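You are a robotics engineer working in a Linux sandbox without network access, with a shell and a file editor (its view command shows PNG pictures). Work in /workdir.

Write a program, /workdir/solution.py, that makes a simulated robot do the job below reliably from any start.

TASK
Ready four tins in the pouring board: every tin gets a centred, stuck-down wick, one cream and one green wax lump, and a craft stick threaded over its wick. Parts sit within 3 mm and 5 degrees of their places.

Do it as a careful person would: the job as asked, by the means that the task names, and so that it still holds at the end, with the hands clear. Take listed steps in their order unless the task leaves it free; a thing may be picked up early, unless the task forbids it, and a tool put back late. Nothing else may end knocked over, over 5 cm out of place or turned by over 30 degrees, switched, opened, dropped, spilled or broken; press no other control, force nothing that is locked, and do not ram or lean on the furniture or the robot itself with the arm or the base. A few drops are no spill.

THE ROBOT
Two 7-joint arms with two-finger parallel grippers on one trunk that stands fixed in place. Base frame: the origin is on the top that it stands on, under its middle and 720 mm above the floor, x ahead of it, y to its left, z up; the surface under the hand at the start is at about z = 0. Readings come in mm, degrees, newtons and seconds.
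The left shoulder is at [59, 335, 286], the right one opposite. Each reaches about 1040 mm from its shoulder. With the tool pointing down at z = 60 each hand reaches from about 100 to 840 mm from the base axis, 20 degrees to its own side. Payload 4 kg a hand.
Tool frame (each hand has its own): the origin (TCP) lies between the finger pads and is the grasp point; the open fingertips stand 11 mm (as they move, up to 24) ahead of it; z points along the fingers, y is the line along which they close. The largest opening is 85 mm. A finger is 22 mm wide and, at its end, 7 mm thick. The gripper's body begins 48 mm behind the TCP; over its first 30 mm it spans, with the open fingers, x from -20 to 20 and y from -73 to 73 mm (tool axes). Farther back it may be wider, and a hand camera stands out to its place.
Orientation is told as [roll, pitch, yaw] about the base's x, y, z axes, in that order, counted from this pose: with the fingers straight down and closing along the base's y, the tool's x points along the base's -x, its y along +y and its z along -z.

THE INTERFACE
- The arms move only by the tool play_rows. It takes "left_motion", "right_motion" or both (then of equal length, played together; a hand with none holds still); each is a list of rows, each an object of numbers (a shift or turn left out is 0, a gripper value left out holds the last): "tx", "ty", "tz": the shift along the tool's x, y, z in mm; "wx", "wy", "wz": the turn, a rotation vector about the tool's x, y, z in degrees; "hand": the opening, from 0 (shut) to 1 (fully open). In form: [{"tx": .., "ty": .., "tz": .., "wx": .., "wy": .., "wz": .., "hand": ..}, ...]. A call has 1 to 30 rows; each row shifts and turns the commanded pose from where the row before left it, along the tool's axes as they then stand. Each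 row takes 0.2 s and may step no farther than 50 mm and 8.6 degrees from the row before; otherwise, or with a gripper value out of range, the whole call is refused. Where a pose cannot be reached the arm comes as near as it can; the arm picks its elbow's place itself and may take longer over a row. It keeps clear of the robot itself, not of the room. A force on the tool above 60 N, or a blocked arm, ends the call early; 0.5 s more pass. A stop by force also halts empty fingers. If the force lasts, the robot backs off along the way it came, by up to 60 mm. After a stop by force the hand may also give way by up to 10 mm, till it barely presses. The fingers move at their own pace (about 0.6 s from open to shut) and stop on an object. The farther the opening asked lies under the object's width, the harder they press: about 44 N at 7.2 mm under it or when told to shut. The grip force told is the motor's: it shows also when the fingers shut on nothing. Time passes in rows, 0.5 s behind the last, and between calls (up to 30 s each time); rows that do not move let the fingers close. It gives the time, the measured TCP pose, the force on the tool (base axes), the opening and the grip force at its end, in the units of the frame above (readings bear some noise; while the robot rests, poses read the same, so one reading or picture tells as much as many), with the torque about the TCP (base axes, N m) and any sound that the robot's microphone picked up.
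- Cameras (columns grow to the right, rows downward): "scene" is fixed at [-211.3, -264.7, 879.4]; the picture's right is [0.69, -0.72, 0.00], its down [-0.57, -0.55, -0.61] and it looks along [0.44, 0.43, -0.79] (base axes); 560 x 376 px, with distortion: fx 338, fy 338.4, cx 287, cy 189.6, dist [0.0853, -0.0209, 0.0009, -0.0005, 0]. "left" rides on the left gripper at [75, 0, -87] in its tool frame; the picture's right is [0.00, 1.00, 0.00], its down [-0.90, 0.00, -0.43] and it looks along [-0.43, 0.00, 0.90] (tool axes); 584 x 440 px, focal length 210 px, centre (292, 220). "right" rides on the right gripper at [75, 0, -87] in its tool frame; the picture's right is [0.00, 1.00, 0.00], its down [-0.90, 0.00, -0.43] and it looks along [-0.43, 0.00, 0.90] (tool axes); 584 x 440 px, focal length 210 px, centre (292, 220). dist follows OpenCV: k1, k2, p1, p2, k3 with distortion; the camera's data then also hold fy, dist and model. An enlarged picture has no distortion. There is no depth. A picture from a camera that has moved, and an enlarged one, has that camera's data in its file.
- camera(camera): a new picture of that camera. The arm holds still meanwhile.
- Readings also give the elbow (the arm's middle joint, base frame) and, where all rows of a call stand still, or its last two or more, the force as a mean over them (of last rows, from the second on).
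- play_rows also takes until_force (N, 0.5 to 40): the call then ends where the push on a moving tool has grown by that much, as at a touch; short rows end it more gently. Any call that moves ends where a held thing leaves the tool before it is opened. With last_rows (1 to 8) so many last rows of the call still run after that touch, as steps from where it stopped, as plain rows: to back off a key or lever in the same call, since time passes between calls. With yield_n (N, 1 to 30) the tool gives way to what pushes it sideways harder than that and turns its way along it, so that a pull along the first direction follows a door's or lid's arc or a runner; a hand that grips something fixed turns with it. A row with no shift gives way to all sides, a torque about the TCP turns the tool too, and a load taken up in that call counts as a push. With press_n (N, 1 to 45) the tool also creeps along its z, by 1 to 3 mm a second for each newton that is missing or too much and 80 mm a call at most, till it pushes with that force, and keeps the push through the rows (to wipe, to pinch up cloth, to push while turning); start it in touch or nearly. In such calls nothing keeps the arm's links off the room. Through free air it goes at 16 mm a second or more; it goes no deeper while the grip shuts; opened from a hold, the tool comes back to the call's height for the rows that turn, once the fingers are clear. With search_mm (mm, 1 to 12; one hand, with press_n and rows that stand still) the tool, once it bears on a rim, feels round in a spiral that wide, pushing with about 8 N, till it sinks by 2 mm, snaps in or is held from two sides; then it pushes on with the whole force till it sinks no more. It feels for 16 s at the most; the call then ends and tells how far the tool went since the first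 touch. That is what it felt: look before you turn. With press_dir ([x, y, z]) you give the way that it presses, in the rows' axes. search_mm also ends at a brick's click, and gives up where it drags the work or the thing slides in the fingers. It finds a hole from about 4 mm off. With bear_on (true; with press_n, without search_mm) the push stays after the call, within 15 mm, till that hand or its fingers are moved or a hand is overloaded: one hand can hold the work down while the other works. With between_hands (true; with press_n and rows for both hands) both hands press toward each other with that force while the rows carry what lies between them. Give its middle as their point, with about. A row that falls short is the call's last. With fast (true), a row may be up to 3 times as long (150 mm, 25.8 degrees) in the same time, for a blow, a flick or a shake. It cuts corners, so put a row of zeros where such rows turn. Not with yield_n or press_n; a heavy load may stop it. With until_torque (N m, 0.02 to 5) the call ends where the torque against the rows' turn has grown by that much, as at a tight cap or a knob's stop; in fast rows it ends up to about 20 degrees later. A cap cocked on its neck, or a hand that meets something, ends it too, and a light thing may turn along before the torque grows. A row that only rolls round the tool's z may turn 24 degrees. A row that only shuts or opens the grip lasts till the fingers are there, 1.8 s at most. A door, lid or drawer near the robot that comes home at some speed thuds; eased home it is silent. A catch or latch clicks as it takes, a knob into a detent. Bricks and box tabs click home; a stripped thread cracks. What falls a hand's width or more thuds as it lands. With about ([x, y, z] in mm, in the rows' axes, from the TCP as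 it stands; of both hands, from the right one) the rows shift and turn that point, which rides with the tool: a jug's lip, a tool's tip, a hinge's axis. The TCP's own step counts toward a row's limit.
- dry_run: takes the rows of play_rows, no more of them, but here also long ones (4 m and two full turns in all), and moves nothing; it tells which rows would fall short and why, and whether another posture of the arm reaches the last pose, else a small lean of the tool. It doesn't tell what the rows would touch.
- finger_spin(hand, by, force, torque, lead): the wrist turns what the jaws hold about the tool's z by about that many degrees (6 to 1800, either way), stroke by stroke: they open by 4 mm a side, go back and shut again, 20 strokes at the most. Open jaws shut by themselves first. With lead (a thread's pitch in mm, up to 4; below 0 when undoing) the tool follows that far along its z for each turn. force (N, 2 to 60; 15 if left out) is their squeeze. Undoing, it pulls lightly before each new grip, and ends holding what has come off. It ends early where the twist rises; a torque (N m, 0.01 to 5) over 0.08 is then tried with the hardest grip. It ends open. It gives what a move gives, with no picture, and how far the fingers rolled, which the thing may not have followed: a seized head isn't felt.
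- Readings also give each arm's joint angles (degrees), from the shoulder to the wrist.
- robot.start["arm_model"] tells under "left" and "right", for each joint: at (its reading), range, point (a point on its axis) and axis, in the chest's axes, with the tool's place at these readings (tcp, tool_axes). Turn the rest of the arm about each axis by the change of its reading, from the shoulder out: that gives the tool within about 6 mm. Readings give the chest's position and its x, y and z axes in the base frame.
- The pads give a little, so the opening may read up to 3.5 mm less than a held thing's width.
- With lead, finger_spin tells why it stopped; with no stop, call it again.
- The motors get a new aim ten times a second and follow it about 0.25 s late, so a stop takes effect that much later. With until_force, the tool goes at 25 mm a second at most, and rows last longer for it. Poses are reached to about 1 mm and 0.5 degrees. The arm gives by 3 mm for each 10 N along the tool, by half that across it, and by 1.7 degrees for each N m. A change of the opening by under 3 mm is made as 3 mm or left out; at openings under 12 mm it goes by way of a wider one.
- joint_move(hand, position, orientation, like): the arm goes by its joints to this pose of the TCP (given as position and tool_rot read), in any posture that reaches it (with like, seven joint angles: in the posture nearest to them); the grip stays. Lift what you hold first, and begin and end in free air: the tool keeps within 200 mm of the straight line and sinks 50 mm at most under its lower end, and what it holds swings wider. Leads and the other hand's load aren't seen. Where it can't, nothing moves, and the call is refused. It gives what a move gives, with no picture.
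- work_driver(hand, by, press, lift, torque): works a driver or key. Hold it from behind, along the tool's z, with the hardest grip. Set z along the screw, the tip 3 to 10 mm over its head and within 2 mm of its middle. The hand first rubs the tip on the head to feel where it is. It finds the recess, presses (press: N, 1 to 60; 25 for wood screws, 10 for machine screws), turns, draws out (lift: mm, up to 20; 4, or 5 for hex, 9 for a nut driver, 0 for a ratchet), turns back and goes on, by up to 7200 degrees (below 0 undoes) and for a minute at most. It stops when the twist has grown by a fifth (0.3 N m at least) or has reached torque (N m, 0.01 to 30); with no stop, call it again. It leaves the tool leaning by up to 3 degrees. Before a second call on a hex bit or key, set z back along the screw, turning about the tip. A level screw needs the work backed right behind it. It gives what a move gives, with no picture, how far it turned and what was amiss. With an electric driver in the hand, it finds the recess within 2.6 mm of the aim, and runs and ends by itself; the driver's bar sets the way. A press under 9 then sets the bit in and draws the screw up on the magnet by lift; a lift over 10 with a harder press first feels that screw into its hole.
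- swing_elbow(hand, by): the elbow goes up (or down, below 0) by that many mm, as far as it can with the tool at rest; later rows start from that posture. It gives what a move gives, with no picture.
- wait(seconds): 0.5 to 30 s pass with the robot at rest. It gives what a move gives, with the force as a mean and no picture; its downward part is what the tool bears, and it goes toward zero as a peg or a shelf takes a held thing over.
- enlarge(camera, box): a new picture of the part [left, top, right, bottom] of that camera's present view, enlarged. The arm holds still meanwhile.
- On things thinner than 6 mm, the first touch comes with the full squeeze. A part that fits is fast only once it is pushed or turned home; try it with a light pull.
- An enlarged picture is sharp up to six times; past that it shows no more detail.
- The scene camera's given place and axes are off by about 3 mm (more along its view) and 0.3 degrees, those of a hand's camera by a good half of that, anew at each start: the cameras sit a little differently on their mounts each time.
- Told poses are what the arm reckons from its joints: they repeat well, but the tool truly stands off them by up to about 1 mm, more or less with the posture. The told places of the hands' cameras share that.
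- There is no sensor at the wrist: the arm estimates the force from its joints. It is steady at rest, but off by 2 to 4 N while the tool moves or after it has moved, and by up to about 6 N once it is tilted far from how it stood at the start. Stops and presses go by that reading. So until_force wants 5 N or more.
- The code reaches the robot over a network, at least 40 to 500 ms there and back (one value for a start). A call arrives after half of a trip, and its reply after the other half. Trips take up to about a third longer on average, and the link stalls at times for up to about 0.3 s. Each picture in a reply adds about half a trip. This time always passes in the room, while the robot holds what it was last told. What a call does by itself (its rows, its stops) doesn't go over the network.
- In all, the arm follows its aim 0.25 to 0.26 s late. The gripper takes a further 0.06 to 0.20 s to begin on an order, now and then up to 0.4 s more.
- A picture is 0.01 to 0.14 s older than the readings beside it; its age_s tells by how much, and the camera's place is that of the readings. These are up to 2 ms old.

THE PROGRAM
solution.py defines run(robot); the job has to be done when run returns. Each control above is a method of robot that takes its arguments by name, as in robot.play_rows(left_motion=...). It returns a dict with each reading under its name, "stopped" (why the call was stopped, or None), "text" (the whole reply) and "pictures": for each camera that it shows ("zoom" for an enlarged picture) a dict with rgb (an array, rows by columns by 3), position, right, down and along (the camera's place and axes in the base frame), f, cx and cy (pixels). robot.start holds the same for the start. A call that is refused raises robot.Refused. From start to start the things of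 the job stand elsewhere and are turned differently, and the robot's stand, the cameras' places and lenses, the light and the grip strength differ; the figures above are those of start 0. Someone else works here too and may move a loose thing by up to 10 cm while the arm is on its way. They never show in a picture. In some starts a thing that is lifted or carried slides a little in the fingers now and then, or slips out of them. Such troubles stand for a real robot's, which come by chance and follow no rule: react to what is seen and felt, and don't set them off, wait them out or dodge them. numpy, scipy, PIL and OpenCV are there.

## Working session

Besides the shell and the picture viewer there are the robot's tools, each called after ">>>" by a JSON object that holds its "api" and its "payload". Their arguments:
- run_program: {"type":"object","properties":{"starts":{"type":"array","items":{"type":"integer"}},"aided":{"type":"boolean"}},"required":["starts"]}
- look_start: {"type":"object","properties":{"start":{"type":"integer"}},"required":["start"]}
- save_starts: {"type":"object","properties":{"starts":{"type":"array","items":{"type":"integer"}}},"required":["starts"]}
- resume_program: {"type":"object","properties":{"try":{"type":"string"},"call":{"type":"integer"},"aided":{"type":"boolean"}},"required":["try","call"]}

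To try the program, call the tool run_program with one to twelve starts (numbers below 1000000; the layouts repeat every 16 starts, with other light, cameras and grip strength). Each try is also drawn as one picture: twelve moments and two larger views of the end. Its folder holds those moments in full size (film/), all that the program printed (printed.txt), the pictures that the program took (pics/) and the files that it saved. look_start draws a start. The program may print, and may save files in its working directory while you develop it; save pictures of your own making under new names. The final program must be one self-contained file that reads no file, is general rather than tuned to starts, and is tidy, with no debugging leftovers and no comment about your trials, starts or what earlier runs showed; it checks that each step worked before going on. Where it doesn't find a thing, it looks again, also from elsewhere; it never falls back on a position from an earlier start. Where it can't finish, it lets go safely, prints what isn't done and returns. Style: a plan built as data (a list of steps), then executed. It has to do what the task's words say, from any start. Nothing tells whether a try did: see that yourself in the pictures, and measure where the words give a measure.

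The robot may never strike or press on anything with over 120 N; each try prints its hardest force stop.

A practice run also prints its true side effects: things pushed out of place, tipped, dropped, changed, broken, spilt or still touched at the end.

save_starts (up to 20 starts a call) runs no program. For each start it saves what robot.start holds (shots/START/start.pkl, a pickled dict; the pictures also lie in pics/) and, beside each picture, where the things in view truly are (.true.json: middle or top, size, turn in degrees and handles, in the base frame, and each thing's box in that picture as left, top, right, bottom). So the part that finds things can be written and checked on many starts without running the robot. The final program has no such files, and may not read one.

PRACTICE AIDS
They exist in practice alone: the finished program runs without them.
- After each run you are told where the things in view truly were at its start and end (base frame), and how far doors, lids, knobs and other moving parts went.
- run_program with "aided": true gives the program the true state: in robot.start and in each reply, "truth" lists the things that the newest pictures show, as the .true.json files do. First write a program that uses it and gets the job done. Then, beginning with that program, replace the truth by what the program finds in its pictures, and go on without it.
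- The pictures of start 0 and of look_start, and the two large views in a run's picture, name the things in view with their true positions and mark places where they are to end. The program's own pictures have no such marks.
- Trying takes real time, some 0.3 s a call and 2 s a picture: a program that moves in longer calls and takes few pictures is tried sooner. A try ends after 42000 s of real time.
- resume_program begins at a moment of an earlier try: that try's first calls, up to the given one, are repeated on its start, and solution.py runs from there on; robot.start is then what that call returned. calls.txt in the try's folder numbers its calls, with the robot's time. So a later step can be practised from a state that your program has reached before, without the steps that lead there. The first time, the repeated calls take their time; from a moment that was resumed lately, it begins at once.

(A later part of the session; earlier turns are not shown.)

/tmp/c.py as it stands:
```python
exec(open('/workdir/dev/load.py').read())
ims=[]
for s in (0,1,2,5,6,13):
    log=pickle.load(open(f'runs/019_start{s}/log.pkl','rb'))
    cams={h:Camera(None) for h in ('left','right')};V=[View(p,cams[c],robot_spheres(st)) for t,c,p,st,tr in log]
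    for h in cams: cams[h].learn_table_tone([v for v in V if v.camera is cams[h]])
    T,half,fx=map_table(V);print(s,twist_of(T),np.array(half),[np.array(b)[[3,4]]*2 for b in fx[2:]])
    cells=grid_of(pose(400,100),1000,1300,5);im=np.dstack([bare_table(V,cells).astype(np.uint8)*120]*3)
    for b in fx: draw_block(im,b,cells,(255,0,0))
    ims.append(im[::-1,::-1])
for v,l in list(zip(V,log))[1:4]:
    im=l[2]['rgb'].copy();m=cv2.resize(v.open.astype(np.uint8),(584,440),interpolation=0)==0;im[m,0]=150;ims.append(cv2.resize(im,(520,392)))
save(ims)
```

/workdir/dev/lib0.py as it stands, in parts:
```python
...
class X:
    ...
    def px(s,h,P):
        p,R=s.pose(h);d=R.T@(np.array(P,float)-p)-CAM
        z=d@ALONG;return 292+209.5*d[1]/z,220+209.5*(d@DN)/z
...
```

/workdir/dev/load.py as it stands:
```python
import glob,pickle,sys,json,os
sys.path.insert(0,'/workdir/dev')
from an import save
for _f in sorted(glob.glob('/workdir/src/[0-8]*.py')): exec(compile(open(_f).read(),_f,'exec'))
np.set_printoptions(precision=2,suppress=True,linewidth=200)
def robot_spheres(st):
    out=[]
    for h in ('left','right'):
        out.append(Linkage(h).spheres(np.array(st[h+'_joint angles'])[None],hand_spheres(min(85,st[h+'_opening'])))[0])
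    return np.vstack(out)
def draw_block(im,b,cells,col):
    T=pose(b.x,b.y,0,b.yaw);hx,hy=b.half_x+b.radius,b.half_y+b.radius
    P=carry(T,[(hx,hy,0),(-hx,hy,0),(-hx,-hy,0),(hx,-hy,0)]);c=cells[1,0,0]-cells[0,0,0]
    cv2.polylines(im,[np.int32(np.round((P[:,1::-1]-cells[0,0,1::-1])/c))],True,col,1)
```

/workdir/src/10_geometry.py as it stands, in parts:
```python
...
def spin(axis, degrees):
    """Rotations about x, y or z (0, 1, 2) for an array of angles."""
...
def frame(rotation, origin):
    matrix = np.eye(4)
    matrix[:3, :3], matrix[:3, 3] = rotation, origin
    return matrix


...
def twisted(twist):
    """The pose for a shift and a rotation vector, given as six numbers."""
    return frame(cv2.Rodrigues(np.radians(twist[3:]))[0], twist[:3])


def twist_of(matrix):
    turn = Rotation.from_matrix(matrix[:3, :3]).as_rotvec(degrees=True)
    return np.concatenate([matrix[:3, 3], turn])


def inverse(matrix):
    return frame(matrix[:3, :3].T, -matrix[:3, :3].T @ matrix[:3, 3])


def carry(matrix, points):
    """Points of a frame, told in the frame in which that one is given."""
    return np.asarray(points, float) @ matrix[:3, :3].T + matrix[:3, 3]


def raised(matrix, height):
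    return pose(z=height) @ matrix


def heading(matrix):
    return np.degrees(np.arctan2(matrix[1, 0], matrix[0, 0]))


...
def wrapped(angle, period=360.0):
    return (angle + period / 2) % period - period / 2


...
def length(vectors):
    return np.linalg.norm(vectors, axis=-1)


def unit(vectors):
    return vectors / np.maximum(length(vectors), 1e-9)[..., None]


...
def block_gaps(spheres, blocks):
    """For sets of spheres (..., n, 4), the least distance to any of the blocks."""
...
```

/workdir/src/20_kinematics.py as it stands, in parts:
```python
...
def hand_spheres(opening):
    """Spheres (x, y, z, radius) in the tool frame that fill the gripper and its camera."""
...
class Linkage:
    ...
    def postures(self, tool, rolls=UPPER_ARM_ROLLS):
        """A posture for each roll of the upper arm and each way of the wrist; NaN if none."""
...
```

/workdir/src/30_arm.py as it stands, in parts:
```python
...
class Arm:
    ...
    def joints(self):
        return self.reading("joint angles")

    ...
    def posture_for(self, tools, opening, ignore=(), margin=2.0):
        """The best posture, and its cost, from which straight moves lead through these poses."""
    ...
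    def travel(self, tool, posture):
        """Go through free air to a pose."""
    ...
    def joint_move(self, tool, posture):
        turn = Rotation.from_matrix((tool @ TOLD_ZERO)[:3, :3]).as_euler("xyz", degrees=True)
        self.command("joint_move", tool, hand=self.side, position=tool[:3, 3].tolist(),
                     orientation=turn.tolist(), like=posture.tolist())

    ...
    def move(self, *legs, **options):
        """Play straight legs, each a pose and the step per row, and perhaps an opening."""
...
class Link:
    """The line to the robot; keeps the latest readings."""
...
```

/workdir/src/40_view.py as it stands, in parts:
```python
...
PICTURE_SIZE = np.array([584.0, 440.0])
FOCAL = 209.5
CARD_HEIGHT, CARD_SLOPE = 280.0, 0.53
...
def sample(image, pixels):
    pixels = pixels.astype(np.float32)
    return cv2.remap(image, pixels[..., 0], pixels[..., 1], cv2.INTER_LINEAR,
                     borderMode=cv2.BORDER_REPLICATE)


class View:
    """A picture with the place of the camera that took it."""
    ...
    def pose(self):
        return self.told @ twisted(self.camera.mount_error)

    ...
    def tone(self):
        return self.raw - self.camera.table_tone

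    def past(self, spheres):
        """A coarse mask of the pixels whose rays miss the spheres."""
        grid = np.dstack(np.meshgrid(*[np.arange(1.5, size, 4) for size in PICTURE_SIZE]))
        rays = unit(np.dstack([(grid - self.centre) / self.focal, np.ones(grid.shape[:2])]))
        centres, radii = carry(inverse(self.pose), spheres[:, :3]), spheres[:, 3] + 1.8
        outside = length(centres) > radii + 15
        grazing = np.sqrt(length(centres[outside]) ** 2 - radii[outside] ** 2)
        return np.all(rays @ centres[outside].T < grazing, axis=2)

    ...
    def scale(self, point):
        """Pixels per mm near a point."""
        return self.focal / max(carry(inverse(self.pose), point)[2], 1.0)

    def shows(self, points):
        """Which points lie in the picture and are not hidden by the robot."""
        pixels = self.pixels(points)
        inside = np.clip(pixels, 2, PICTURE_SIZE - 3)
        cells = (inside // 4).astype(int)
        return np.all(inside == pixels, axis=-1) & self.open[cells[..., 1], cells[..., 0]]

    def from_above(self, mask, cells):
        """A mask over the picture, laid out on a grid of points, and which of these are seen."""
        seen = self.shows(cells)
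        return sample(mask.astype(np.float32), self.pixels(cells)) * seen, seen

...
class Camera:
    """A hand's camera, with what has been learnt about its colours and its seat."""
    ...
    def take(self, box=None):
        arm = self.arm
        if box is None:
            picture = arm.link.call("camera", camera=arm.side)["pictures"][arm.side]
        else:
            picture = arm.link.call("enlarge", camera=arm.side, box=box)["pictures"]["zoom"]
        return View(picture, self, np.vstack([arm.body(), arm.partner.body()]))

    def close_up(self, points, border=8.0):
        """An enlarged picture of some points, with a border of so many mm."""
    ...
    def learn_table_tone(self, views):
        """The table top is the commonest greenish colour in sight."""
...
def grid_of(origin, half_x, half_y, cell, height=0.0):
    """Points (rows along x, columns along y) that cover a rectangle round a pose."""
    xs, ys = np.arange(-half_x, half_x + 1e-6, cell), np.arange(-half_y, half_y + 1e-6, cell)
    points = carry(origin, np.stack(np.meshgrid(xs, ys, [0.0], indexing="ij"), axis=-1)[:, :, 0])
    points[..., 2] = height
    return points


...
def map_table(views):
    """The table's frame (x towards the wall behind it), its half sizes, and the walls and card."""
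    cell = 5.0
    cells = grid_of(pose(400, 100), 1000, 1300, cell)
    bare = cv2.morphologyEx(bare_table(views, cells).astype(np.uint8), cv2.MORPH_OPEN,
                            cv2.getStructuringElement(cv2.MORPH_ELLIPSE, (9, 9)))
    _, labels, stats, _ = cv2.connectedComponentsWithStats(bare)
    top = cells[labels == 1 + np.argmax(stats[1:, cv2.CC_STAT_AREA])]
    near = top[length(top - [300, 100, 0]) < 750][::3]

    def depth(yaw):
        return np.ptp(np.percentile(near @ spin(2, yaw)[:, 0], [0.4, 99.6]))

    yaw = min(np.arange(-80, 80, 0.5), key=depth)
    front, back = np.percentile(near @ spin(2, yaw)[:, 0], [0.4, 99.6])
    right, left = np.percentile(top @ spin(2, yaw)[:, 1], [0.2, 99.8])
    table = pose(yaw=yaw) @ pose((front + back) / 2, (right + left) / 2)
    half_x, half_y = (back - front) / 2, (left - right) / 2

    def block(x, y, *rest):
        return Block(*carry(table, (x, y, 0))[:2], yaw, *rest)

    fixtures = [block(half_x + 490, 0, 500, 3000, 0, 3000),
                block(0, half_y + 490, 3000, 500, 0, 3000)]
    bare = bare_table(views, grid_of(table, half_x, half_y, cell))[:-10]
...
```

View /workdir/pics/m.png

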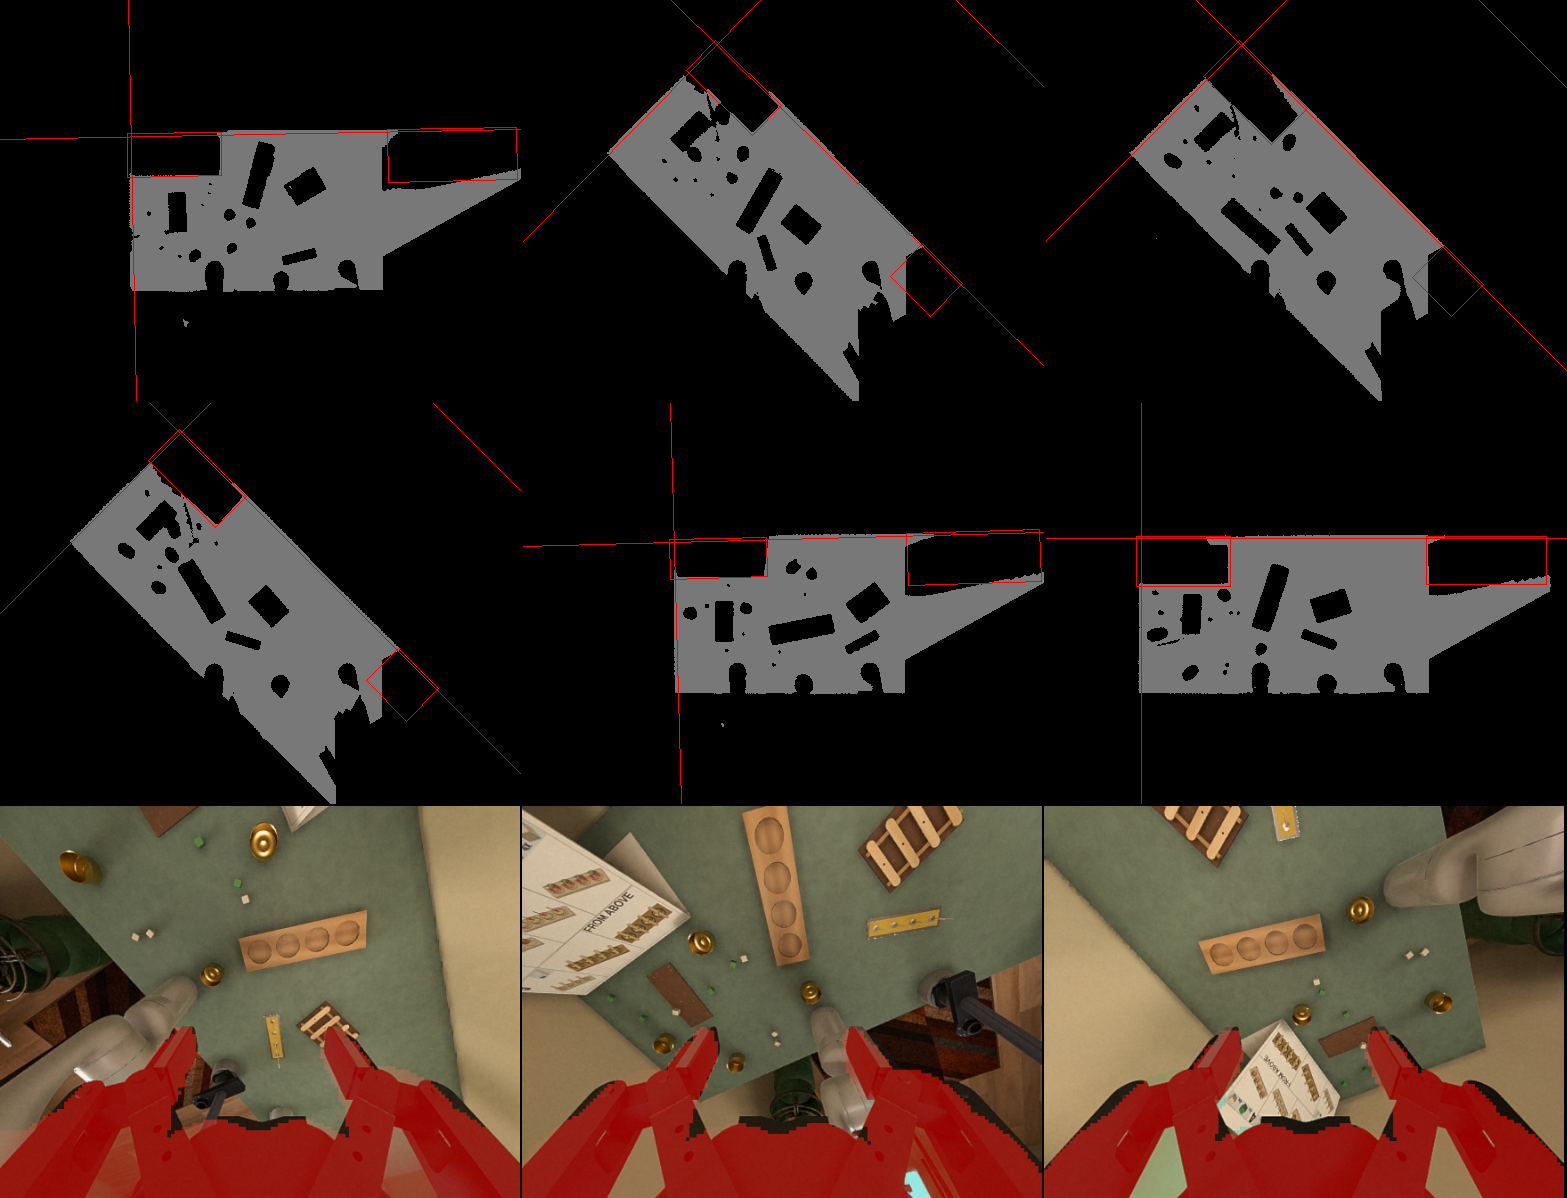

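```bash
cd /workdir && python3 - <<'EOF'
p='/workdir/src/40_view.py';s=open(p).read()
a=s.index("    top = cells[labels");b=s.index("    table = pose(yaw=yaw)")
s=s[:a]+'''    top = (labels == 1 + np.argmax(stats[1:, cv2.CC_STAT_AREA])).astype(np.uint8)
    border = np.vstack(cv2.findContours(top, cv2.RETR_EXTERNAL, cv2.CHAIN_APPROX_NONE)[0])
    border = cells[border[:, 0, 1], border[:, 0, 0]]

    def straightness(yaw):
        across = np.sort(border @ spin(2, yaw)[:, :2], axis=0).T
        return sum((np.searchsorted(row, row + cell) - np.arange(len(row))).sum() for row in across)

    yaw = max(np.arange(-45.1, 45, 0.25), key=straightness)
    yaw = min((yaw, wrapped(yaw + 90, 180)), key=lambda turn: np.ptp(border @ spin(2, turn)[:, 0]))
    (front, right), (back, left) = np.percentile(border @ spin(2, yaw)[:, :2], [2, 98], axis=0)
'''+s[b:]
s=s.replace("spheres[:, 3] + 1.8","1.12 * spheres[:, 3] + 1.8").replace("radii + 15","radii + 10")
open(p,'w').write(s)
EOF
python3 /tmp/c.py
cat > src/50_things.py <<'EOF'

# ------------------------------------------------------------------ the things and their looks

def ring(radius, heights, half_x=0.0, half_y=0.0):
    """Points round a rectangle grown by a radius, at each of some heights."""
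    angles = np.radians(np.arange(2.5, 360, 5))
    cos, sin = np.cos(angles), np.sin(angles)
    return np.vstack([np.column_stack([radius * cos + half_x * np.sign(cos),
                                       radius * sin + half_y * np.sign(sin), 0 * cos + z])
                      for z in heights])


def rounded_cube(half, height, radius):
    layers = [ring(radius * np.cos(a), [radius * (1 - np.sin(a)), height - radius * (1 - np.sin(a))],
                   half - radius, half - radius) for a in np.radians([0, 30, 60, 90])]
    return np.vstack(layers)[1::3]


def darker(tone):
    return -1.5 * tone[..., 2]


def lighter(tone):
    return 1.5 * tone[..., 2]


def less_red(tone):
    return -2.5 * tone[..., 0]


def redder(tone):
    return 3.3 * tone[..., 0]


def less_yellow(tone):
    return 2.0 * np.exp(tone[..., 1])


def less_white(tone):
    return -1.5 * (tone[..., 1] + tone[..., 2])


def less_cream(tone):
    return 5.0 * np.hypot(tone[..., 0] - 0.18, 0.5 * tone[..., 1]) - 0.5 * tone[..., 2]


def less_pale_wood(tone):
    return 2.0 * np.hypot(tone[..., 0] - 0.24, tone[..., 1] + 0.1) - tone[..., 2]


@dataclass(eq=False)
class Kind:
    """A kind of thing. Each part is a convex cloud with how the colour changes at its outline."""
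    name: str
    count: int
    footprint: tuple
    height: float
    period: float
    rests_at: tuple
    tone_low: tuple
    tone_high: tuple
    parts: list


LUMP_CLOUD = rounded_cube(8.0, 17.0, 1.6)
BOARD = Kind("board", 1, (160, 45, 0), 17, 180, (0,), (0.26, -0.5, -0.3), (0.55, -0.1, 2),
             [(ring(0, [0, 17], 160, 45)[::18], less_red)])
TIN = Kind("tin", 4, (0, 0, 29.5), 40, 0, (0,), (-0.1, -9, -9), (9, -0.85, 9),
           [(np.vstack([ring(29.3, [0, 30]), ring(28.3, [40])]), less_yellow)])
WICK = Kind("wick", 4, (0, 0, 7.5), 67, 0, (4, 0), (0.03, -0.15, -0.3), (0.3, 0.35, 2),
            [(ring(7.5, [0.5]), less_white), (ring(1.25, [8, 66.5]), less_cream)])
CREAM = Kind("cream lump", 4, (7, 7, 1), 17, 90, (0, 6), (0.03, -0.15, 0.15), (0.3, 0.35, 2),
             [(LUMP_CLOUD, less_cream)])
GREEN = Kind("green lump", 4, (7, 7, 1), 17, 90, (0, 6), (-9, -9, -1.2), (-0.15, -0.15, 2),
             [(LUMP_CLOUD, redder)])
STICK = Kind("stick", 4, (48, 0, 9), 2, 180, (14, 0), (0.04, -0.27, 0.0), (0.34, 0.2, 2),
             [(ring(9, [2], 48), less_pale_wood), (ring(2.5, [2]), lighter)])
KINDS = (BOARD, TIN, STICK, GREEN, CREAM, WICK)


@dataclass(eq=False)
class Thing:
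    kind: Kind
    pose: np.ndarray
    support: float = 1.0

    @property
    def cloud(self):
        return carry(self.pose, np.vstack([points for points, _ in self.kind.parts]))

    def block(self):
        return Block(*self.pose[:2, 3], heading(self.pose), *self.kind.footprint,
                     self.pose[2, 3] + self.kind.height)


def outline(view, at, cloud, count):
    """Points of a convex cloud that lie along its outline in a view, with the outward normals."""
    pixels = view.pixels(carry(at, cloud))
    hull = cv2.convexHull(pixels.astype(np.float32), returnPoints=False)[:, 0]
    following = np.roll(hull, -1)
    sides = pixels[following] - pixels[hull]
    run = np.cumsum(length(sides) + 1e-9)
    stops = (np.arange(count) + 0.5) * run[-1] / count
    side = np.searchsorted(run, stops)
    left = ((run[side] - stops) / (length(sides)[side] + 1e-9))[:, None]
    points = cloud[hull[side]] * left + cloud[following[side]] * (1 - left)
    return points, unit(sides[side][:, ::-1] * [1, -1])


def nearest_edges(image, pixels, normals, reach):
    """Along each normal, the place where the image rises most steeply, and by how much."""
    offsets = np.arange(-np.ceil(reach) - 2, np.ceil(reach) + 2.1, 0.5)
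    profiles = sample(image, pixels[:, None] + offsets[:, None] * normals[:, None])
    rise, offsets = profiles[:, 6:] - profiles[:, :-6], offsets[4:-4]
    before, here, after = rise[:, :-2], rise[:, 1:-1], rise[:, 2:]
    peaks = np.where((here >= before) & (here > after), here, 0).clip(0)
    best = np.arange(len(pixels)), np.argmax(np.sqrt(peaks) / (1 + (offsets / reach) ** 2), axis=1)
    curve = np.maximum(2 * here[best] - before[best] - after[best], 1e-6)
    offset = offsets[best[1]] + np.clip(0.25 * (after[best] - before[best]) / curve, -0.5, 0.5)
    return pixels + offset[:, None] * normals, peaks[best]


def fit(parts, guess, views, freedom, reach=5.0, camera=None, visible=None):
    """Lay the parts' outlines on the edges in the views.

    freedom tells how far each of the pose's six numbers may be off. With a camera, its seat is
    fitted too. Gives the pose and the share of the outline in sight that lies on an edge.
    """
    images = {(view, change): change(view.tone) for view in views for _, change in parts}
    spread = np.r_[freedom, MOUNT_SPREAD if camera else []] + 1e-4
    state = np.r_[np.zeros(6), camera.mount_error if camera else []]
    support = 0.0

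    def misses(values, matches):
        at = guess @ twisted(values[:6])
        return np.concatenate([
            np.sum((view.pixels(carry(at, points), view.told @ twisted(values[6:]) if camera else None)
                    - edges) * normals, axis=1) for view, points, normals, edges in matches])

    for share in (1, 0.6, 0.3, 0.1, 0):
        at = guess @ twisted(state[:6])
        matches, widths, in_sight = [], [], 0
        for view, (cloud, change) in itertools.product(views, parts):
            count = int(np.clip(np.ptp(cloud, axis=0).max() * 2, 40, 240))
            points, normals = outline(view, at, cloud, count)
            seen = view.shows(carry(at, points))
            if visible:
                seen &= visible(view.pose[:3, 3], carry(at, points))
            if seen.any():
                width = max(3.0, share * reach * view.scale(at[:3, 3]))
                edges, rise = nearest_edges(images[view, change], view.pixels(carry(at, points[seen])),
                                            normals[seen], width)
                clear = rise > 0.15
                matches.append((view, points[seen][clear], normals[seen][clear], edges[clear]))
                widths += [width / 3] * clear.sum()
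                in_sight += seen.sum()
        if len(widths) < 10:
            return guess, 0.0
        for _ in range(4):
            miss = misses(state, matches)
            slopes = np.array([misses(state + step, matches) - miss
                               for step in 0.01 * np.eye(len(state))]) / 0.01
            weighted = slopes * 0.5 / (1 + (miss / widths) ** 2) ** 2
            state -= np.linalg.solve(weighted @ slopes.T + np.diag(spread ** -2),
                                     weighted @ miss + state / spread ** 2)
        support = np.sum(np.abs(misses(state, matches)) < 1.5) / in_sight
        if camera:
            camera.mount_error = state[6:].copy()
    return guess @ twisted(state[:6]), support


def stencil(kind, yaw, cell):
    """A filter that answers to a kind's footprint with a border of another colour round it."""
    half_x, half_y, radius = kind.footprint
    size = cell * np.ceil((np.hypot(half_x, half_y) + radius + 12) / cell)
    x, y, _ = np.moveaxis(np.abs(grid_of(pose(yaw=-yaw), size, size, cell)), 2, 0)
    out = np.hypot((x - half_x).clip(0), (y - half_y).clip(0)) - radius
    inside, border = out <= 0, (out > 5) & (out < 12)
    return (inside / inside.sum() - border / border.sum()).astype(np.float32)


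def likely_places(kind, view, around, span):
    """Poses near a point where a view shows a patch with a kind's colour and footprint."""
    cell = 4.0 if kind is BOARD else 2.0
    rest = kind.rests_at[0]
    level = rest + (0 if kind is WICK else 0.7 * kind.height)
    cells = grid_of(pose(*around[:2]), span, span, cell, level)
    mask = cv2.inRange(view.tone, kind.tone_low, kind.tone_high) > 0
    patch, seen = view.from_above(mask, cells)
    yaws = np.arange(0, 180, 4) if kind.period == 180 else [0]
    scores = np.array([cv2.filter2D(patch, -1, stencil(kind, yaw, cell),
                                    borderType=cv2.BORDER_CONSTANT) for yaw in yaws])
    best = scores.max(axis=0) * seen
    for _ in range(2 * kind.count + 4):
        index = np.unravel_index(np.argmax(best), best.shape)
        if best[index] < 0.3:
            return
        at = pose(*cells[index][:2], rest, yaws[np.argmax(scores[:, index[0], index[1]])])
        yield at
        half_x, half_y, radius = kind.footprint
        local = np.abs(carry(inverse(at), cells))
        best[(local[..., 0] < half_x + 1.5 * radius + 4) & (local[..., 1] < half_y + 1.5 * radius + 4)] = 0


def spot(kind, view, around, span):
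    """The things of a kind that a view shows near a point."""
    found = []
    for at in likely_places(kind, view, around, span):
        freedom = [8, 8, np.ptp(kind.rests_at) / 2, 0, 0, 20 if kind.period else 0]
        turns = (0, 30, 60) if kind.period == 90 else (0,)
        fits = [fit(kind.parts, at @ pose(yaw=turn), [view], freedom, 4 + kind.footprint[2] / 4)
                for turn in turns]
        thing = Thing(kind, *max(fits, key=lambda result: result[1]))
        if thing.support > 0.5 and view.shows(thing.cloud).mean() > 0.6:
            found.append(thing)
    return found

EOF
sed -i 's/^FOCAL = 209.5/FOCAL = 209.5\nMOUNT_SPREAD = (1.5, 1.5, 2.5, 0.2, 0.2, 0.2)/' src/40_view.py
cat > src/60_room.py <<'EOF'

# ------------------------------------------------------------------ the workplace

class Room:
    """What is known of the table and of all that stands on it."""

    def __init__(self):
        self.table, self.half_size = pose(), (0.0, 0.0)
        self.fixtures = ROBOT_POSTS + [Block(x, y, 0, 0, 0, 52, 345) for x, y, _ in SHOULDERS.values()]
        self.things = []

    def blocks(self, ignore=()):
        return self.fixtures + [thing.block() for thing in self.things if thing not in ignore]

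    def on_table(self, points, margin):
        """Which points lie on the table, that far from its edges and from all that is fixed."""
        inside = np.abs(carry(inverse(self.table), points)[..., :2]) < np.array(self.half_size) - margin
        probes = np.concatenate([points * [1, 1, 0], np.zeros(points.shape[:-1] + (1,))], axis=-1)
        return inside.all(axis=-1) & (block_gaps(probes[..., None, :], self.fixtures) > margin)


class Workplace:
    """Both arms in the room, and the ways in which they look about."""

    def __init__(self, robot):
        self.link, self.room = Link(robot), Room()
        left, right = self.arms = [Arm(self.link, self.room, side) for side in SHOULDERS]
        left.partner, right.partner = right, left

    @staticmethod
    def perch(arm, bearing):
        """A pose high up and close to the arm's own base."""
        return pose(*arm.linkage.shoulder[:2], yaw=bearing) @ pose(260, 0, 450) @ FINGERS_DOWN

    def map_room(self):
        """Draw both hands in and up, look all round, and note the walls and the card."""
        for arm in self.arms:
            out = arm.tool[:2, 3] - arm.linkage.shoulder[:2]
            bearing = np.degrees(np.arctan2(out[1], out[0]))
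            perch = self.perch(arm, np.clip(bearing, 0, 20) if arm.side == "left" else bearing)
            drawn_in = frame(arm.tool[:3, :3], perch[:3, 3])
            arm.move((raised(arm.aim, 40), 40, WIDEST), (drawn_in, 45))
            if abs(arm.joints[2]) > 45:
                self.link.call("swing_elbow", hand=arm.side, by=300)
        views = []
        for arm in self.arms:
            posture = arm.linkage.postures(frame(self.perch(arm, 20)[:3, :3], arm.aim[:3, 3]))[0]
            own = []
            for roll in np.array([120, 0, -120]) * (1 if arm.joints[6] > 0 else -1):
                posture[6] = roll
                if own:
                    arm.move((arm.linkage.tool(posture), 40))
                else:
                    arm.joint_move(arm.linkage.tool(posture), posture)
                own.append(arm.camera.take())
            arm.camera.learn_table_tone(own)
            views += own
        self.room.table, self.room.half_size, fixtures = map_table(views)
        self.room.fixtures += fixtures

    def park(self, arm):
        """Put an arm up and out of the other's way, as far to its own side as the walls allow."""
        outward = 1 if arm.side == "left" else -1
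        best = None
        for bearing in outward * np.arange(-50, 91, 10):
            posture = arm.linkage.postures(self.perch(arm, bearing))[0]
            posture[6] = np.clip(arm.joints[6], -140, 140)
            spheres = arm.linkage.spheres(posture[None], hand_spheres(WIDEST))
            if block_gaps(spheres, self.room.fixtures)[0] > 45:
                best = posture
            elif best is not None:
                break
        if best is not None and np.abs(best - arm.joints).max() > 3:
            arm.travel(arm.linkage.tool(best), best)

    def viewpoint(self, arm, point, distance, headings=range(0, 360, 30), aside=5.0):
        """The cost, pose and posture with which an arm best looks down on a point."""
        best = (np.inf, None, None)
        for slant, yaw in itertools.product((0, 15, -15, 30, -30, 45, -45), headings):
            if 6 * abs(slant) >= best[0]:
                break
            tool = (pose(*point, yaw, slant) @ pose(yaw=0) @ FINGERS_DOWN
                    @ pose(distance * np.tan(np.radians(aside)), 0, -distance)
                    @ pose(*-CAMERA_MOUNT[:3, 3]))
            posture, cost = arm.posture_for([tool], arm.opening, margin=15)
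            if cost + 6 * abs(slant) < best[0]:
                best = (cost + 6 * abs(slant), tool, posture)
        return best

    def look_at(self, arm, point, distance, **options):
        _, tool, posture = self.viewpoint(arm, point, distance, **options)
        if tool is not None:
            arm.travel(tool, posture)
        return tool is not None

EOF
cat > dev/spy.py <<'EOF'

# ---- dev only: record every call
import pickle, traceback
class Spy:
    def __init__(s, robot):
        s.r = robot; s.start = robot.start; s.Refused = robot.Refused; s.log = []; s.calls = []; s.tag = ''
        s.st = {k: v for k, v in robot.start.items() if k != 'pictures'}; s.truth = robot.start.get('truth'); s.extra = {}
    def __getattr__(s, name):
        def call(**kw):
            rep = getattr(s.r, name)(**kw)
            s.truth = rep.get('truth', s.truth)
            if name in ('camera', 'enlarge'):
                s.log.append((s.tag, kw['camera'], list(rep['pictures'].values())[0], dict(s.st, call=len(s.calls) + 1), rep.get('truth')))
            else:
                s.st = {k: v for k, v in rep.items() if k != 'pictures'}
            s.calls.append((s.tag, name, kw, {k: v for k, v in rep.items() if k != 'pictures'}))
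            return rep
        return call
    def save(s):
        for l in s.log: l[2]['rgb'] = cv2.imencode('.png', l[2]['rgb'])[1]
        pickle.dump(dict(log=s.log, calls=s.calls, extra=s.extra), open('spy.pkl', 'wb'))
EOF
cat >> dev/load.py <<'EOF'
def load(r):
    d=pickle.load(open(f'/workdir/runs/{r}/spy.pkl','rb'))
    for l in d['log']: l[2]['rgb']=cv2.imdecode(l[2]['rgb'],1)
    return d
EOF
cat > dev/g1.py <<'EOF'
def run(robot):
    spy=Spy(robot)
    try:
        w=Workplace(spy);spy.tag='map';w.map_room();L,R=w.arms
        print('table',np.round(twist_of(w.room.table)),w.room.half_size,spy.st['time'])
        T={}
        def note():
            for l in spy.log:
                for t in l[4] or []: T[(t['name'],*t['centre'])]=t
        names={'pouring board':BOARD,'small gold tin':TIN,'sticky-footed wick':WICK,'soy wax lump':CREAM,'green wax lump':GREEN,'drilled craft stick':STICK}
        spy.tag='survey'
        hx,hy=w.room.half_size
        w.park(R)
        for back in (950,600,250):
            for x in (-170,120):
                p=carry(w.room.table,(x,hy-back,0))
                if w.look_at(L,p,470):
                    L.camera.take([30,15,322,235]);L.camera.take([262,15,554,235])
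                else: print('no view',p)
        note();print('surveyed',spy.st['time'],len(T))
        w.room.things=[Thing(names[t['name']],pose(*t['centre'][:2],t['foot_top_z'][0],t['yaw']+(90 if 'craft' in t['name'] else 0))) for t in T.values() if t['name'] in names]
        for k in (TIN,CREAM,GREEN,BOARD,STICK,WICK):
            th=min([t for t in w.room.things if t.kind is k],key=lambda t:abs(np.hypot(t.pose[0,3]-60,t.pose[1,3]-330)-430))
            spy.tag=k.name;spy.extra[k.name]=th.pose
            b=np.degrees(np.arctan2(th.pose[1,3]-330,th.pose[0,3]-60))
            for h,d,a in ((-100,200,0),(-100,200,21),(0,330,13),(100,200,21),(100,200,0)):
                try:
                    if w.look_at(L,th.pose[:3,3]+[0,0,k.height/2],d,headings=[b+h,b+h-20,b+h+20],aside=a): L.camera.close_up(th.cloud)
                    else: print('no view',k.name,h)
                except Trouble as e: print(k.name,e)
        print('done',spy.st['time'])
    except Exception: traceback.print_exc()
    spy.save()
EOF
cat > build.sh <<'EOF'
#!/bin/sh
# ./build.sh -> clean solution.py ; ./build.sh dev/x.py -> with spy and dev run()
cd /workdir
if [ $# -eq 0 ]; then cat src/*.py > solution.py; else cat src/*.py dev/spy.py "$@" > solution.py; fi
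python3 -m py_compile solution.py
EOF
chmod +x build.sh; ./build.sh dev/g1.py
```

```text
0 [ 348.78 -155.91    0.      0.      0.      0.15] [401.98 906.6 ] [array([288.5, 575. ]), array([228.5, 465. ])]
1 [313.24 100.19   0.     0.     0.   -44.85] [401.4  857.08] [array([231.25, 290.  ]), array([218.5, 465. ])]
2 [313.79 105.12   0.     0.     0.   -44.85] [397.69 849.46] [array([227.75, 280.  ]), array([263.5, 445. ])]
5 [344.26 138.21   0.     0.     0.   -44.85] [399.6  900.28] [array([229.5, 285. ]), array([223.5, 475. ])]
6 [ 347.74 -222.42    0.      0.      0.      0.15] [397.44 867.83] [array([276.5, 605. ]), array([218.5, 480. ])]
13 [345.45 -58.65   0.     0.     0.     0.15] [394.7  994.25] [array([273.5, 565. ]), array([248.5, 460. ])]
```

>>> {"api": "run_program", "payload": {"starts": [44,53], "aided": true}}

```text
start 44: the program ran to its end; ended at 221 s after 96 calls; force stops 0; side effects: none; picture: runs/023_start44/film.png
truly, at the start (base frame, mm): pouring board middle [400.0, 31.0, 9.0], turned -175.0 degrees; small gold tin middle [202.0, 357.0, 20.0], turned -98.0 degrees; sticky-footed wick middle [262.0, -95.0, 37.0], turned -11.0 degrees; soy wax lump middle [459.0, 528.0, 9.0], turned -168.0 degrees; green wax lump middle [409.0, 376.0, 9.0], turned -6.0 degrees; drilled craft stick middle [426.0, -83.0, 15.0], turned -110.0 degrees; small gold tin middle [296.0, 352.0, 20.0], turned 143.0 degrees; sticky-footed wick middle [253.0, -140.0, 37.0], turned -11.0 degrees; soy wax lump middle [264.0, 421.0, 9.0], turned -77.0 degrees; green wax lump middle [428.0, 569.0, 11.0], turned 177.0 degrees; drilled craft stick middle [410.0, -129.0, 15.0], turned -110.0 degrees; small gold tin middle [301.0, 234.0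, 20.0], turned -128.0 degrees; sticky-footed wick middle [244.0, -185.0, 37.0], turned -11.0 degrees; green wax lump middle [463.0, 371.0, 9.0], turned -69.0 degrees; drilled craft stick middle [394.0, -174.0, 15.0], turned -110.0 degrees; small gold tin middle [432.0, 196.0, 20.0], turned 159.0 degrees
truly, at the end (base frame, mm): pouring board middle [400.0, 31.0, 9.0], turned -175.0 degrees; small gold tin middle [202.0, 357.0, 20.0], turned -98.0 degrees; sticky-footed wick middle [262.0, -95.0, 37.0], turned -11.0 degrees; soy wax lump middle [459.0, 528.0, 9.0], turned -168.0 degrees; green wax lump middle [409.0, 376.0, 9.0], turned -6.0 degrees; drilled craft stick middle [426.0, -83.0, 15.0], turned -110.0 degrees; small gold tin middle [296.0, 352.0, 20.0], turned 143.0 degrees; sticky-footed wick middle [253.0, -140.0, 37.0], turned -11.0 degrees; soy wax lump middle [264.0, 421.0, 9.0], turned -77.0 degrees; green wax lump middle [428.0, 569.0, 11.0], turned 177.0 degrees; drilled craft stick middle [410.0, -129.0, 15.0], turned -110.0 degrees; small gold tin middle [301.0, 234.0, 20.0], turned -128.0 degrees; sticky-footed wick middle [244.0, -185.0, 37.0], turned -11.0 degrees; soy wax lump middle [76.0, 404.0, 9.0], turned 122.0 degrees; green wax lump middle [463.0, 371.0, 9.0], turned -69.0 degrees; drilled craft stick middle [394.0, -174.0, 15.0], turned -110.0 degrees
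table [ 348. -227.    0.    0.    0.    0.] (np.float64(397.4845006389619), np.float64(972.8817737564844)) 32.3
surveyed 65.3 16
done 220.0

start 53: the program ran to its end; ended at 187 s after 93 calls; force stops 0; side effects: none; picture: runs/023_start53/film.png
truly, at the start (base frame, mm): pouring board middle [456.0, 387.0, 9.0], turned 31.0 degrees; small gold tin middle [471.0, 594.0, 20.0], turned -48.0 degrees; sticky-footed wick middle [235.0, 251.0, 37.0], turned -17.0 degrees; soy wax lump middle [798.0, 645.0, 15.0], turned -51.0 degrees; green wax lump middle [803.0, 564.0, 15.0], turned -123.0 degrees; drilled craft stick middle [439.0, 107.0, 15.0], turned -138.0 degrees; small gold tin middle [627.0, 532.0, 20.0], turned -112.0 degrees; sticky-footed wick middle [221.0, 207.0, 37.0], turned -17.0 degrees; soy wax lump middle [692.0, 321.0, 9.0], turned -59.0 degrees; green wax lump middle [575.0, 598.0, 9.0], turned -115.0 degrees; drilled craft stick middle [403.0, 75.0, 15.0], turned -138.0 degrees; small gold tin middle [749.0, 524.0, 20.0], turned -33.0 degrees; sticky-footed wick middle [208.0, 163.0, 37.0], turned -17.0 degrees; soy wax lump middle [941.0, 660.0, 9.0], turned 117.0 degrees; green wax lump middle [681.0, 444.0, 9.0], turned 75.0 degrees; drilled craft stick middle [367.0, 43.0, 15.0], turned -138.0 degrees
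truly, at the end (base frame, mm): pouring board middle [456.0, 387.0, 9.0], turned 31.0 degrees; small gold tin middle [471.0, 594.0, 20.0], turned -48.0 degrees; sticky-footed wick middle [235.0, 251.0, 37.0], turned -17.0 degrees; soy wax lump middle [798.0, 645.0, 15.0], turned -51.0 degrees; green wax lump middle [803.0, 564.0, 15.0], turned -123.0 degrees; drilled craft stick middle [439.0, 107.0, 15.0], turned -138.0 degrees; small gold tin middle [627.0, 532.0, 20.0], turned -112.0 degrees; sticky-footed wick middle [221.0, 207.0, 37.0], turned -17.0 degrees; soy wax lump middle [692.0, 321.0, 9.0], turned -59.0 degrees; green wax lump middle [575.0, 598.0, 9.0], turned -115.0 degrees; drilled craft stick middle [403.0, 75.0, 15.0], turned -138.0 degrees; small gold tin middle [749.0, 524.0, 20.0], turned -33.0 degrees; sticky-footed wick middle [208.0, 163.0, 37.0], turned -17.0 degrees; soy wax lump middle [941.0, 660.0, 9.0], turned 117.0 degrees; green wax lump middle [681.0, 444.0, 9.0], turned 75.0 degrees; drilled craft stick middle [367.0, 43.0, 15.0], turned -138.0 degrees
table [303.  95.   0.   0.   0. -45.] (np.float64(397.2802545429168), np.float64(959.8341870947477)) 27.4
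surveyed 47.2 16
done 187.3
```

```bash
cd /workdir && cat >> dev/load.py <<'EOF'
def views(d,tag=None,cams=None):
    if 'cams' not in d:
        d['cams']={h:Camera(None) for h in ('left','right')}
        for h,c in d['cams'].items():
            V=[View(p,c,robot_spheres(st)) for t,cc,p,st,tr in d['log'] if cc==h and t=='map']
            if V: c.learn_table_tone(V)
            if h in d['extra']: c.table_tone,c.mount_error=d['extra'][h]
    out=[]
    for i,(t,c,p,st,tr) in enumerate(d['log']):
        if tag is None or (tag in t if isinstance(tag,str) else i in tag):
            v=View(p,d['cams'][c],robot_spheres(st));v.rgb=p['rgb'];v.st=st;v.truth=tr;v.tag=t;v.i=i;v.side=c
            r,pi,y=st[c+'_tool_rot'];v.tool=pose(*st[c+'_position'],y,pi,r)@TOLD_ZERO;out.append(v)
    return out
def overlay(v,things,im=None,col=(255,0,255),label=True):
    im=v.rgb.copy() if im is None else im
    for t in things:
        for cl,_ in t.kind.parts:
            P,_n=outline(v,t.pose,cl,60);px=v.pixels(carry(t.pose,P))
            for u in px: cv2.circle(im,tuple(np.int32(np.clip(u,-999,999)*8)),6,col,-1,cv2.LINE_AA,3)
        if label: cv2.putText(im,f'{t.kind.name[0]}{t.support*100:.0f}',tuple(np.int32(np.clip(px.max(0),10,[540,430]))),0,.4,(0,0,255),1)
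    return im
EOF
cat > /tmp/c.py <<'EOF'
exec(open('/workdir/dev/load.py').read())
import time
ims=[]
for r in ('023_start44','023_start53'):
    d=load(r)
    for v in views(d,'survey'):
        t0=time.time()
        ray=v.pose[:3,:3]@np.r_[(PICTURE_SIZE/2-v.centre)/v.focal,1];c=v.pose[:3,3]-ray*v.pose[2,3]/ray[2]
        th=[t for k in KINDS for t in spot(k,v,c,500)]
        ims.append(overlay(v,th));print(round(time.time()-t0,1),end=' ')
print(len(ims))
save([ims[i] for i in (0,1,5,7,8,10,12,-4,-1)],W=1800)
EOF
python3 /tmp/c.py
```

```text
3.4 3.3 3.6 3.2 3.3 3.6 2.5 2.4 3.1 2.5 3.5 3.6 3.5 3.7 3.5 3.4 2.6 3.2 3.1 2.2 2.1 2.3 2.0 2.1 24
```

View /workdir/pics/m.png

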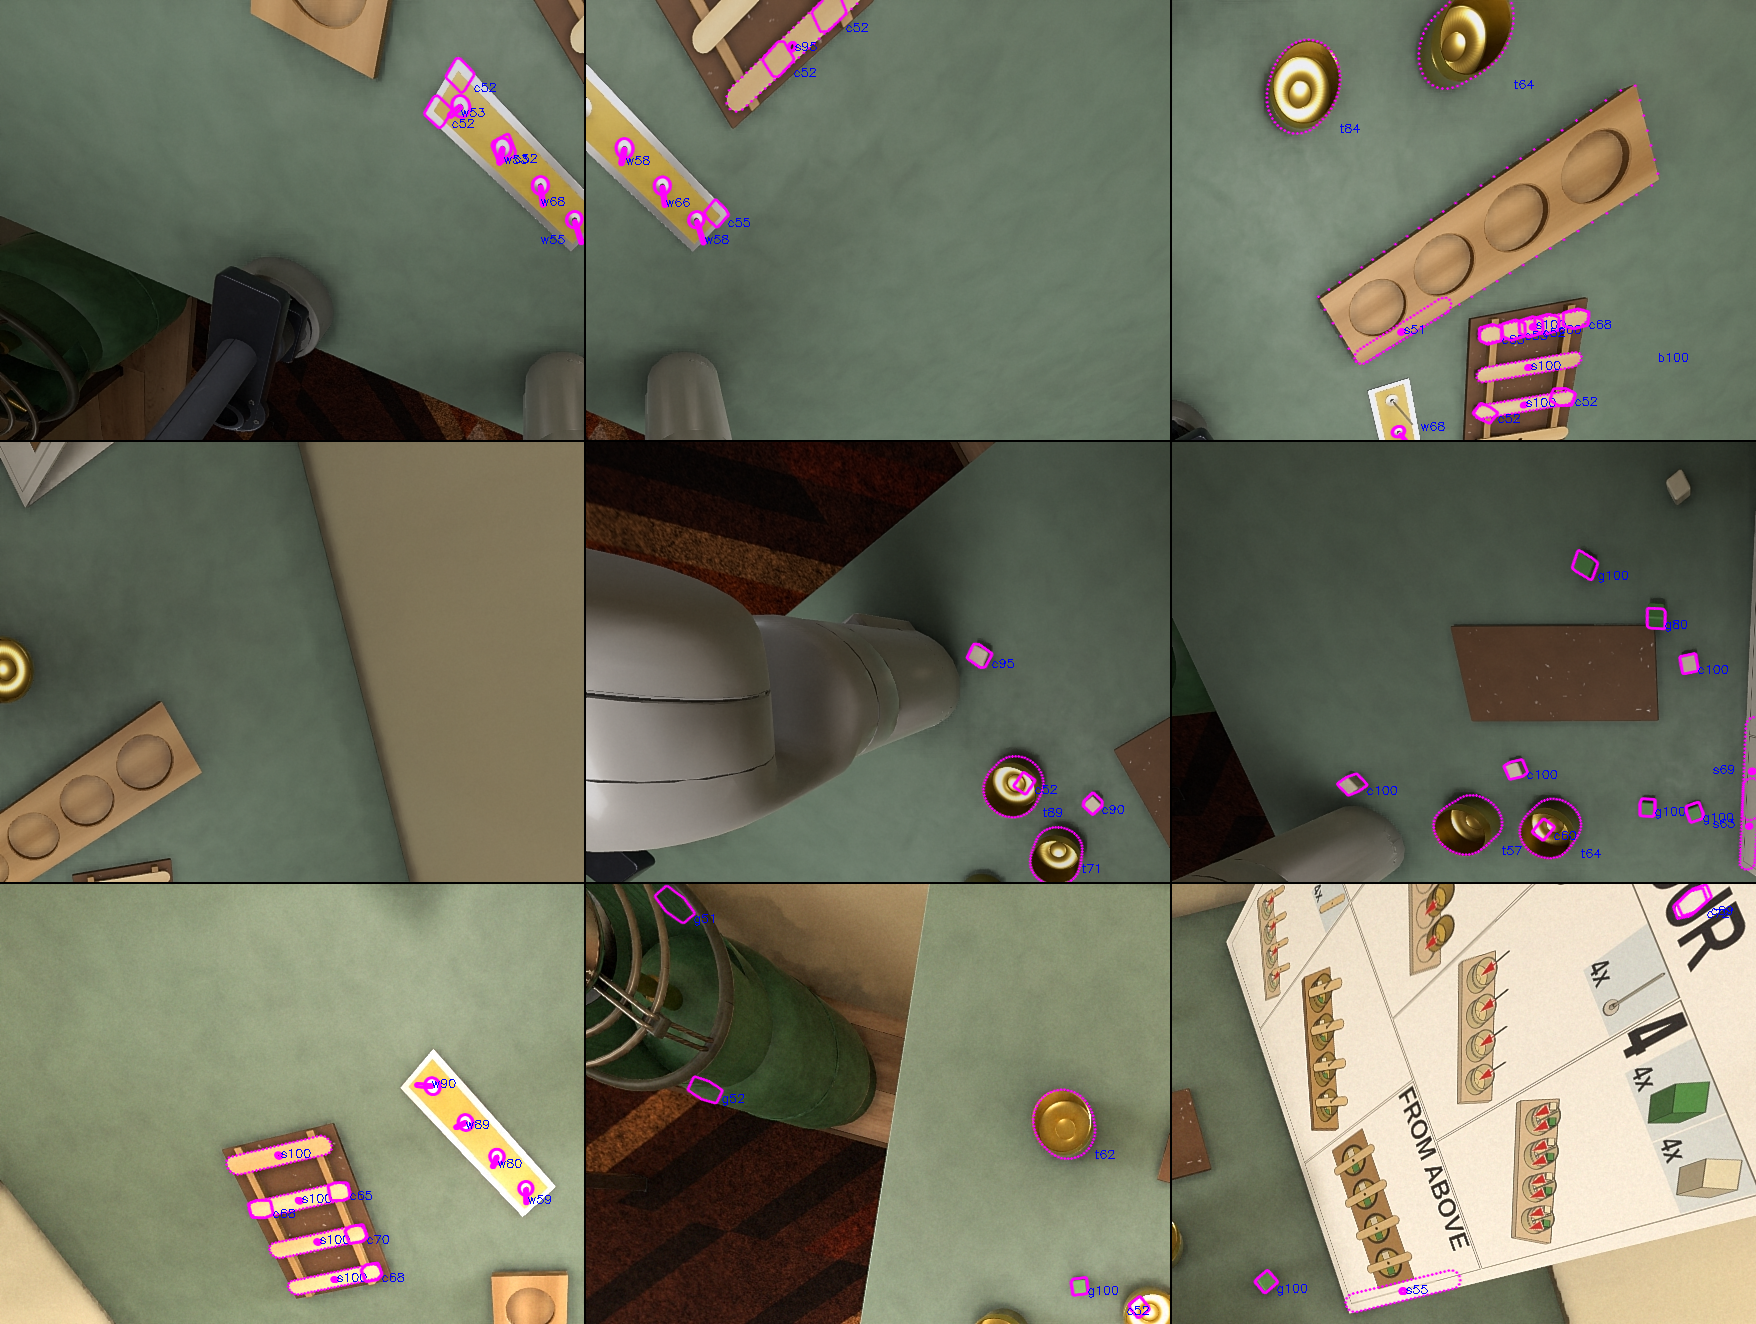

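```bash
cd /workdir && cat > dev/dims.py <<'EOF'
exec(open('/workdir/dev/load.py').read())
from scipy.optimize import least_squares
def polydist(px,E):
    h=px[cv2.convexHull(px.astype(np.float32),returnPoints=False)[:,0]];s=np.roll(h,-1,0)-h;ok=length(s)>1e-3;n=unit(s[ok][:,::-1]*[1,-1])
    return (E@n.T-(h[ok]*n).sum(1)).max(1)
def bundle(kind,mk,d0,V,at,cam,fixmount=False):
    d=np.array(d0,float)
    for reach in (12,8,5,3):
        M=[]
        for v in V:
            for j,(cl,ch) in enumerate(mk(d)):
                P,n=outline(v,at,cl,120);ok=v.shows(carry(at,P))
                E,r=nearest_edges(ch(v.tone),v.pixels(carry(at,P[ok])),n[ok],reach);M.append((v,j,E[r>.15]))
        m0=cam.mount_error.copy()
        def res(x):
            parts=mk(x[12:]);A=at@twisted(x[:6])
            return np.concatenate([polydist(v.pixels(carry(A,parts[j][0]),v.told@twisted(x[6:12])),E) for v,j,E in M]+[x[3:5]/.03,x[5:6]/10,(x[6:12]-m0)/.01 if fixmount else x[6:12]/MOUNT_SPREAD*2])
        o=least_squares(res,np.r_[np.zeros(6),cam.mount_error,d],loss='soft_l1',f_scale=.7)
        at=at@twisted(o.x[:6]);d=o.x[12:]
        if not fixmount: cam.mount_error=o.x[6:12]
    print(f'{kind.name:11s}',len(V),'pos',at[:3,3],'mount',cam.mount_error,'dims',d,'mad px',round(np.median(np.abs(o.fun)),2))
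    return at,d
MK={BOARD:(lambda d:[(ring(0,[0,17],d[0],d[1])[::18],less_red)],[160,45]),
 STICK:(lambda d:[(ring(d[0],[2],d[1]),less_pale_wood),(ring(d[2],[2]),lighter)],[9,48,2.5]),
 TIN:(lambda d:[(np.vstack([ring(d[0],[0]),ring(d[1],[31]),ring(d[2],[40])]),less_yellow)],[27.5,29,29]),
 CREAM:(lambda d:[(rounded_cube(*d),less_cream)],[8,17,1.6]),GREEN:(lambda d:[(rounded_cube(*d),redder)],[8,17,1.6]),
 WICK:(lambda d:[(ring(d[0],[.5]),less_white),(ring(d[1],[8,d[2]]),less_cream)],[7.5,1.25,66.5])}
ims=[]
for r in sys.argv[1:]:
    d=load(r);print(r)
    for k,(mk,d0) in MK.items():
        V=views(d,k.name);cam=V[0].camera;keep=cam.mount_error.copy()
        at,s=fit(mk(d0),d['extra'][k.name],V,[3,3,2,.1,.1,3],camera=cam if k is BOARD else None)
        at,dd=bundle(k,mk,d0,V,at,cam);k.parts=mk(dd)
        if k in (TIN,CREAM,WICK): ims+=[cv2.resize(overlay(v,[Thing(k,at)],label=False),None,fx=.75,fy=.75,interpolation=cv2.INTER_AREA) for v in V[:2]]
        if k is not BOARD: cam.mount_error=keep
save(ims,W=1800)
EOF
python3 dev/dims.py 023_start44 023_start53
```

```text
023_start44
board       5 pos [400.19  31.5    0.3 ] mount [ 0.05  0.25  0.38  0.12 -0.03 -0.03] dims [159.46  45.01] mad px 0.21
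stick       5 pos [426.36 -83.27  13.86] mount [-0.84 -0.21 -0.53 -0.11  0.11  0.21] dims [ 9.15 47.8   2.38] mad px 0.26
tin         5 pos [300.86 234.36  -1.66] mount [-0.16  0.1   0.17  0.07 -0.02 -0.05] dims [29.07 29.83 28.5 ] mad px 0.36
cream lump  5 pos [458.85 527.76  -0.82] mount [ 0.08 -0.1  -0.63 -0.07 -0.13  0.25] dims [ 8.14 17.66  2.52] mad px 0.33
green lump  5 pos [427.82 568.62  -0.15] mount [-0.42  0.07  0.11  0.01 -0.03  0.32] dims [ 7.98 19.15  2.65] mad px 0.61
wick        5 pos [261.82 -94.94   0.94] mount [-0.18 -0.31  2.34  0.21 -0.02  0.05] dims [ 7.56  1.46 64.39] mad px 0.34
023_start53
board       5 pos [455.24 386.29   0.24] mount [-0.99 -0.03 -0.21 -0.12  0.1   0.14] dims [160.18  45.4 ] mad px 0.23
stick       5 pos [401.97  75.29  13.75] mount [-0.24  0.14  0.16 -0.08  0.02 -0.2 ] dims [ 9.11 47.79  2.37] mad px 0.17
tin         5 pos [469.71 592.84  -5.58] mount [-0.37  0.24  0.35  0.05 -0.   -0.09] dims [28.27 29.87 29.23] mad px 0.48
cream lump  5 pos [690.43 320.71   0.01] mount [-0.29 -0.02  0.03 -0.12 -0.03  0.06] dims [ 8.13 17.67  2.51] mad px 0.19
green lump  5 pos [574.34 597.5   -1.73] mount [-0.19  0.22  0.6   0.03 -0.07  0.08] dims [ 8.02 18.23  2.5 ] mad px 0.3
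wick        5 pos [207.01 164.3    4.1 ] mount [ 0.07  0.97  1.24  0.15 -0.08 -0.12] dims [ 7.52  1.47 64.74] mad px 0.41
```

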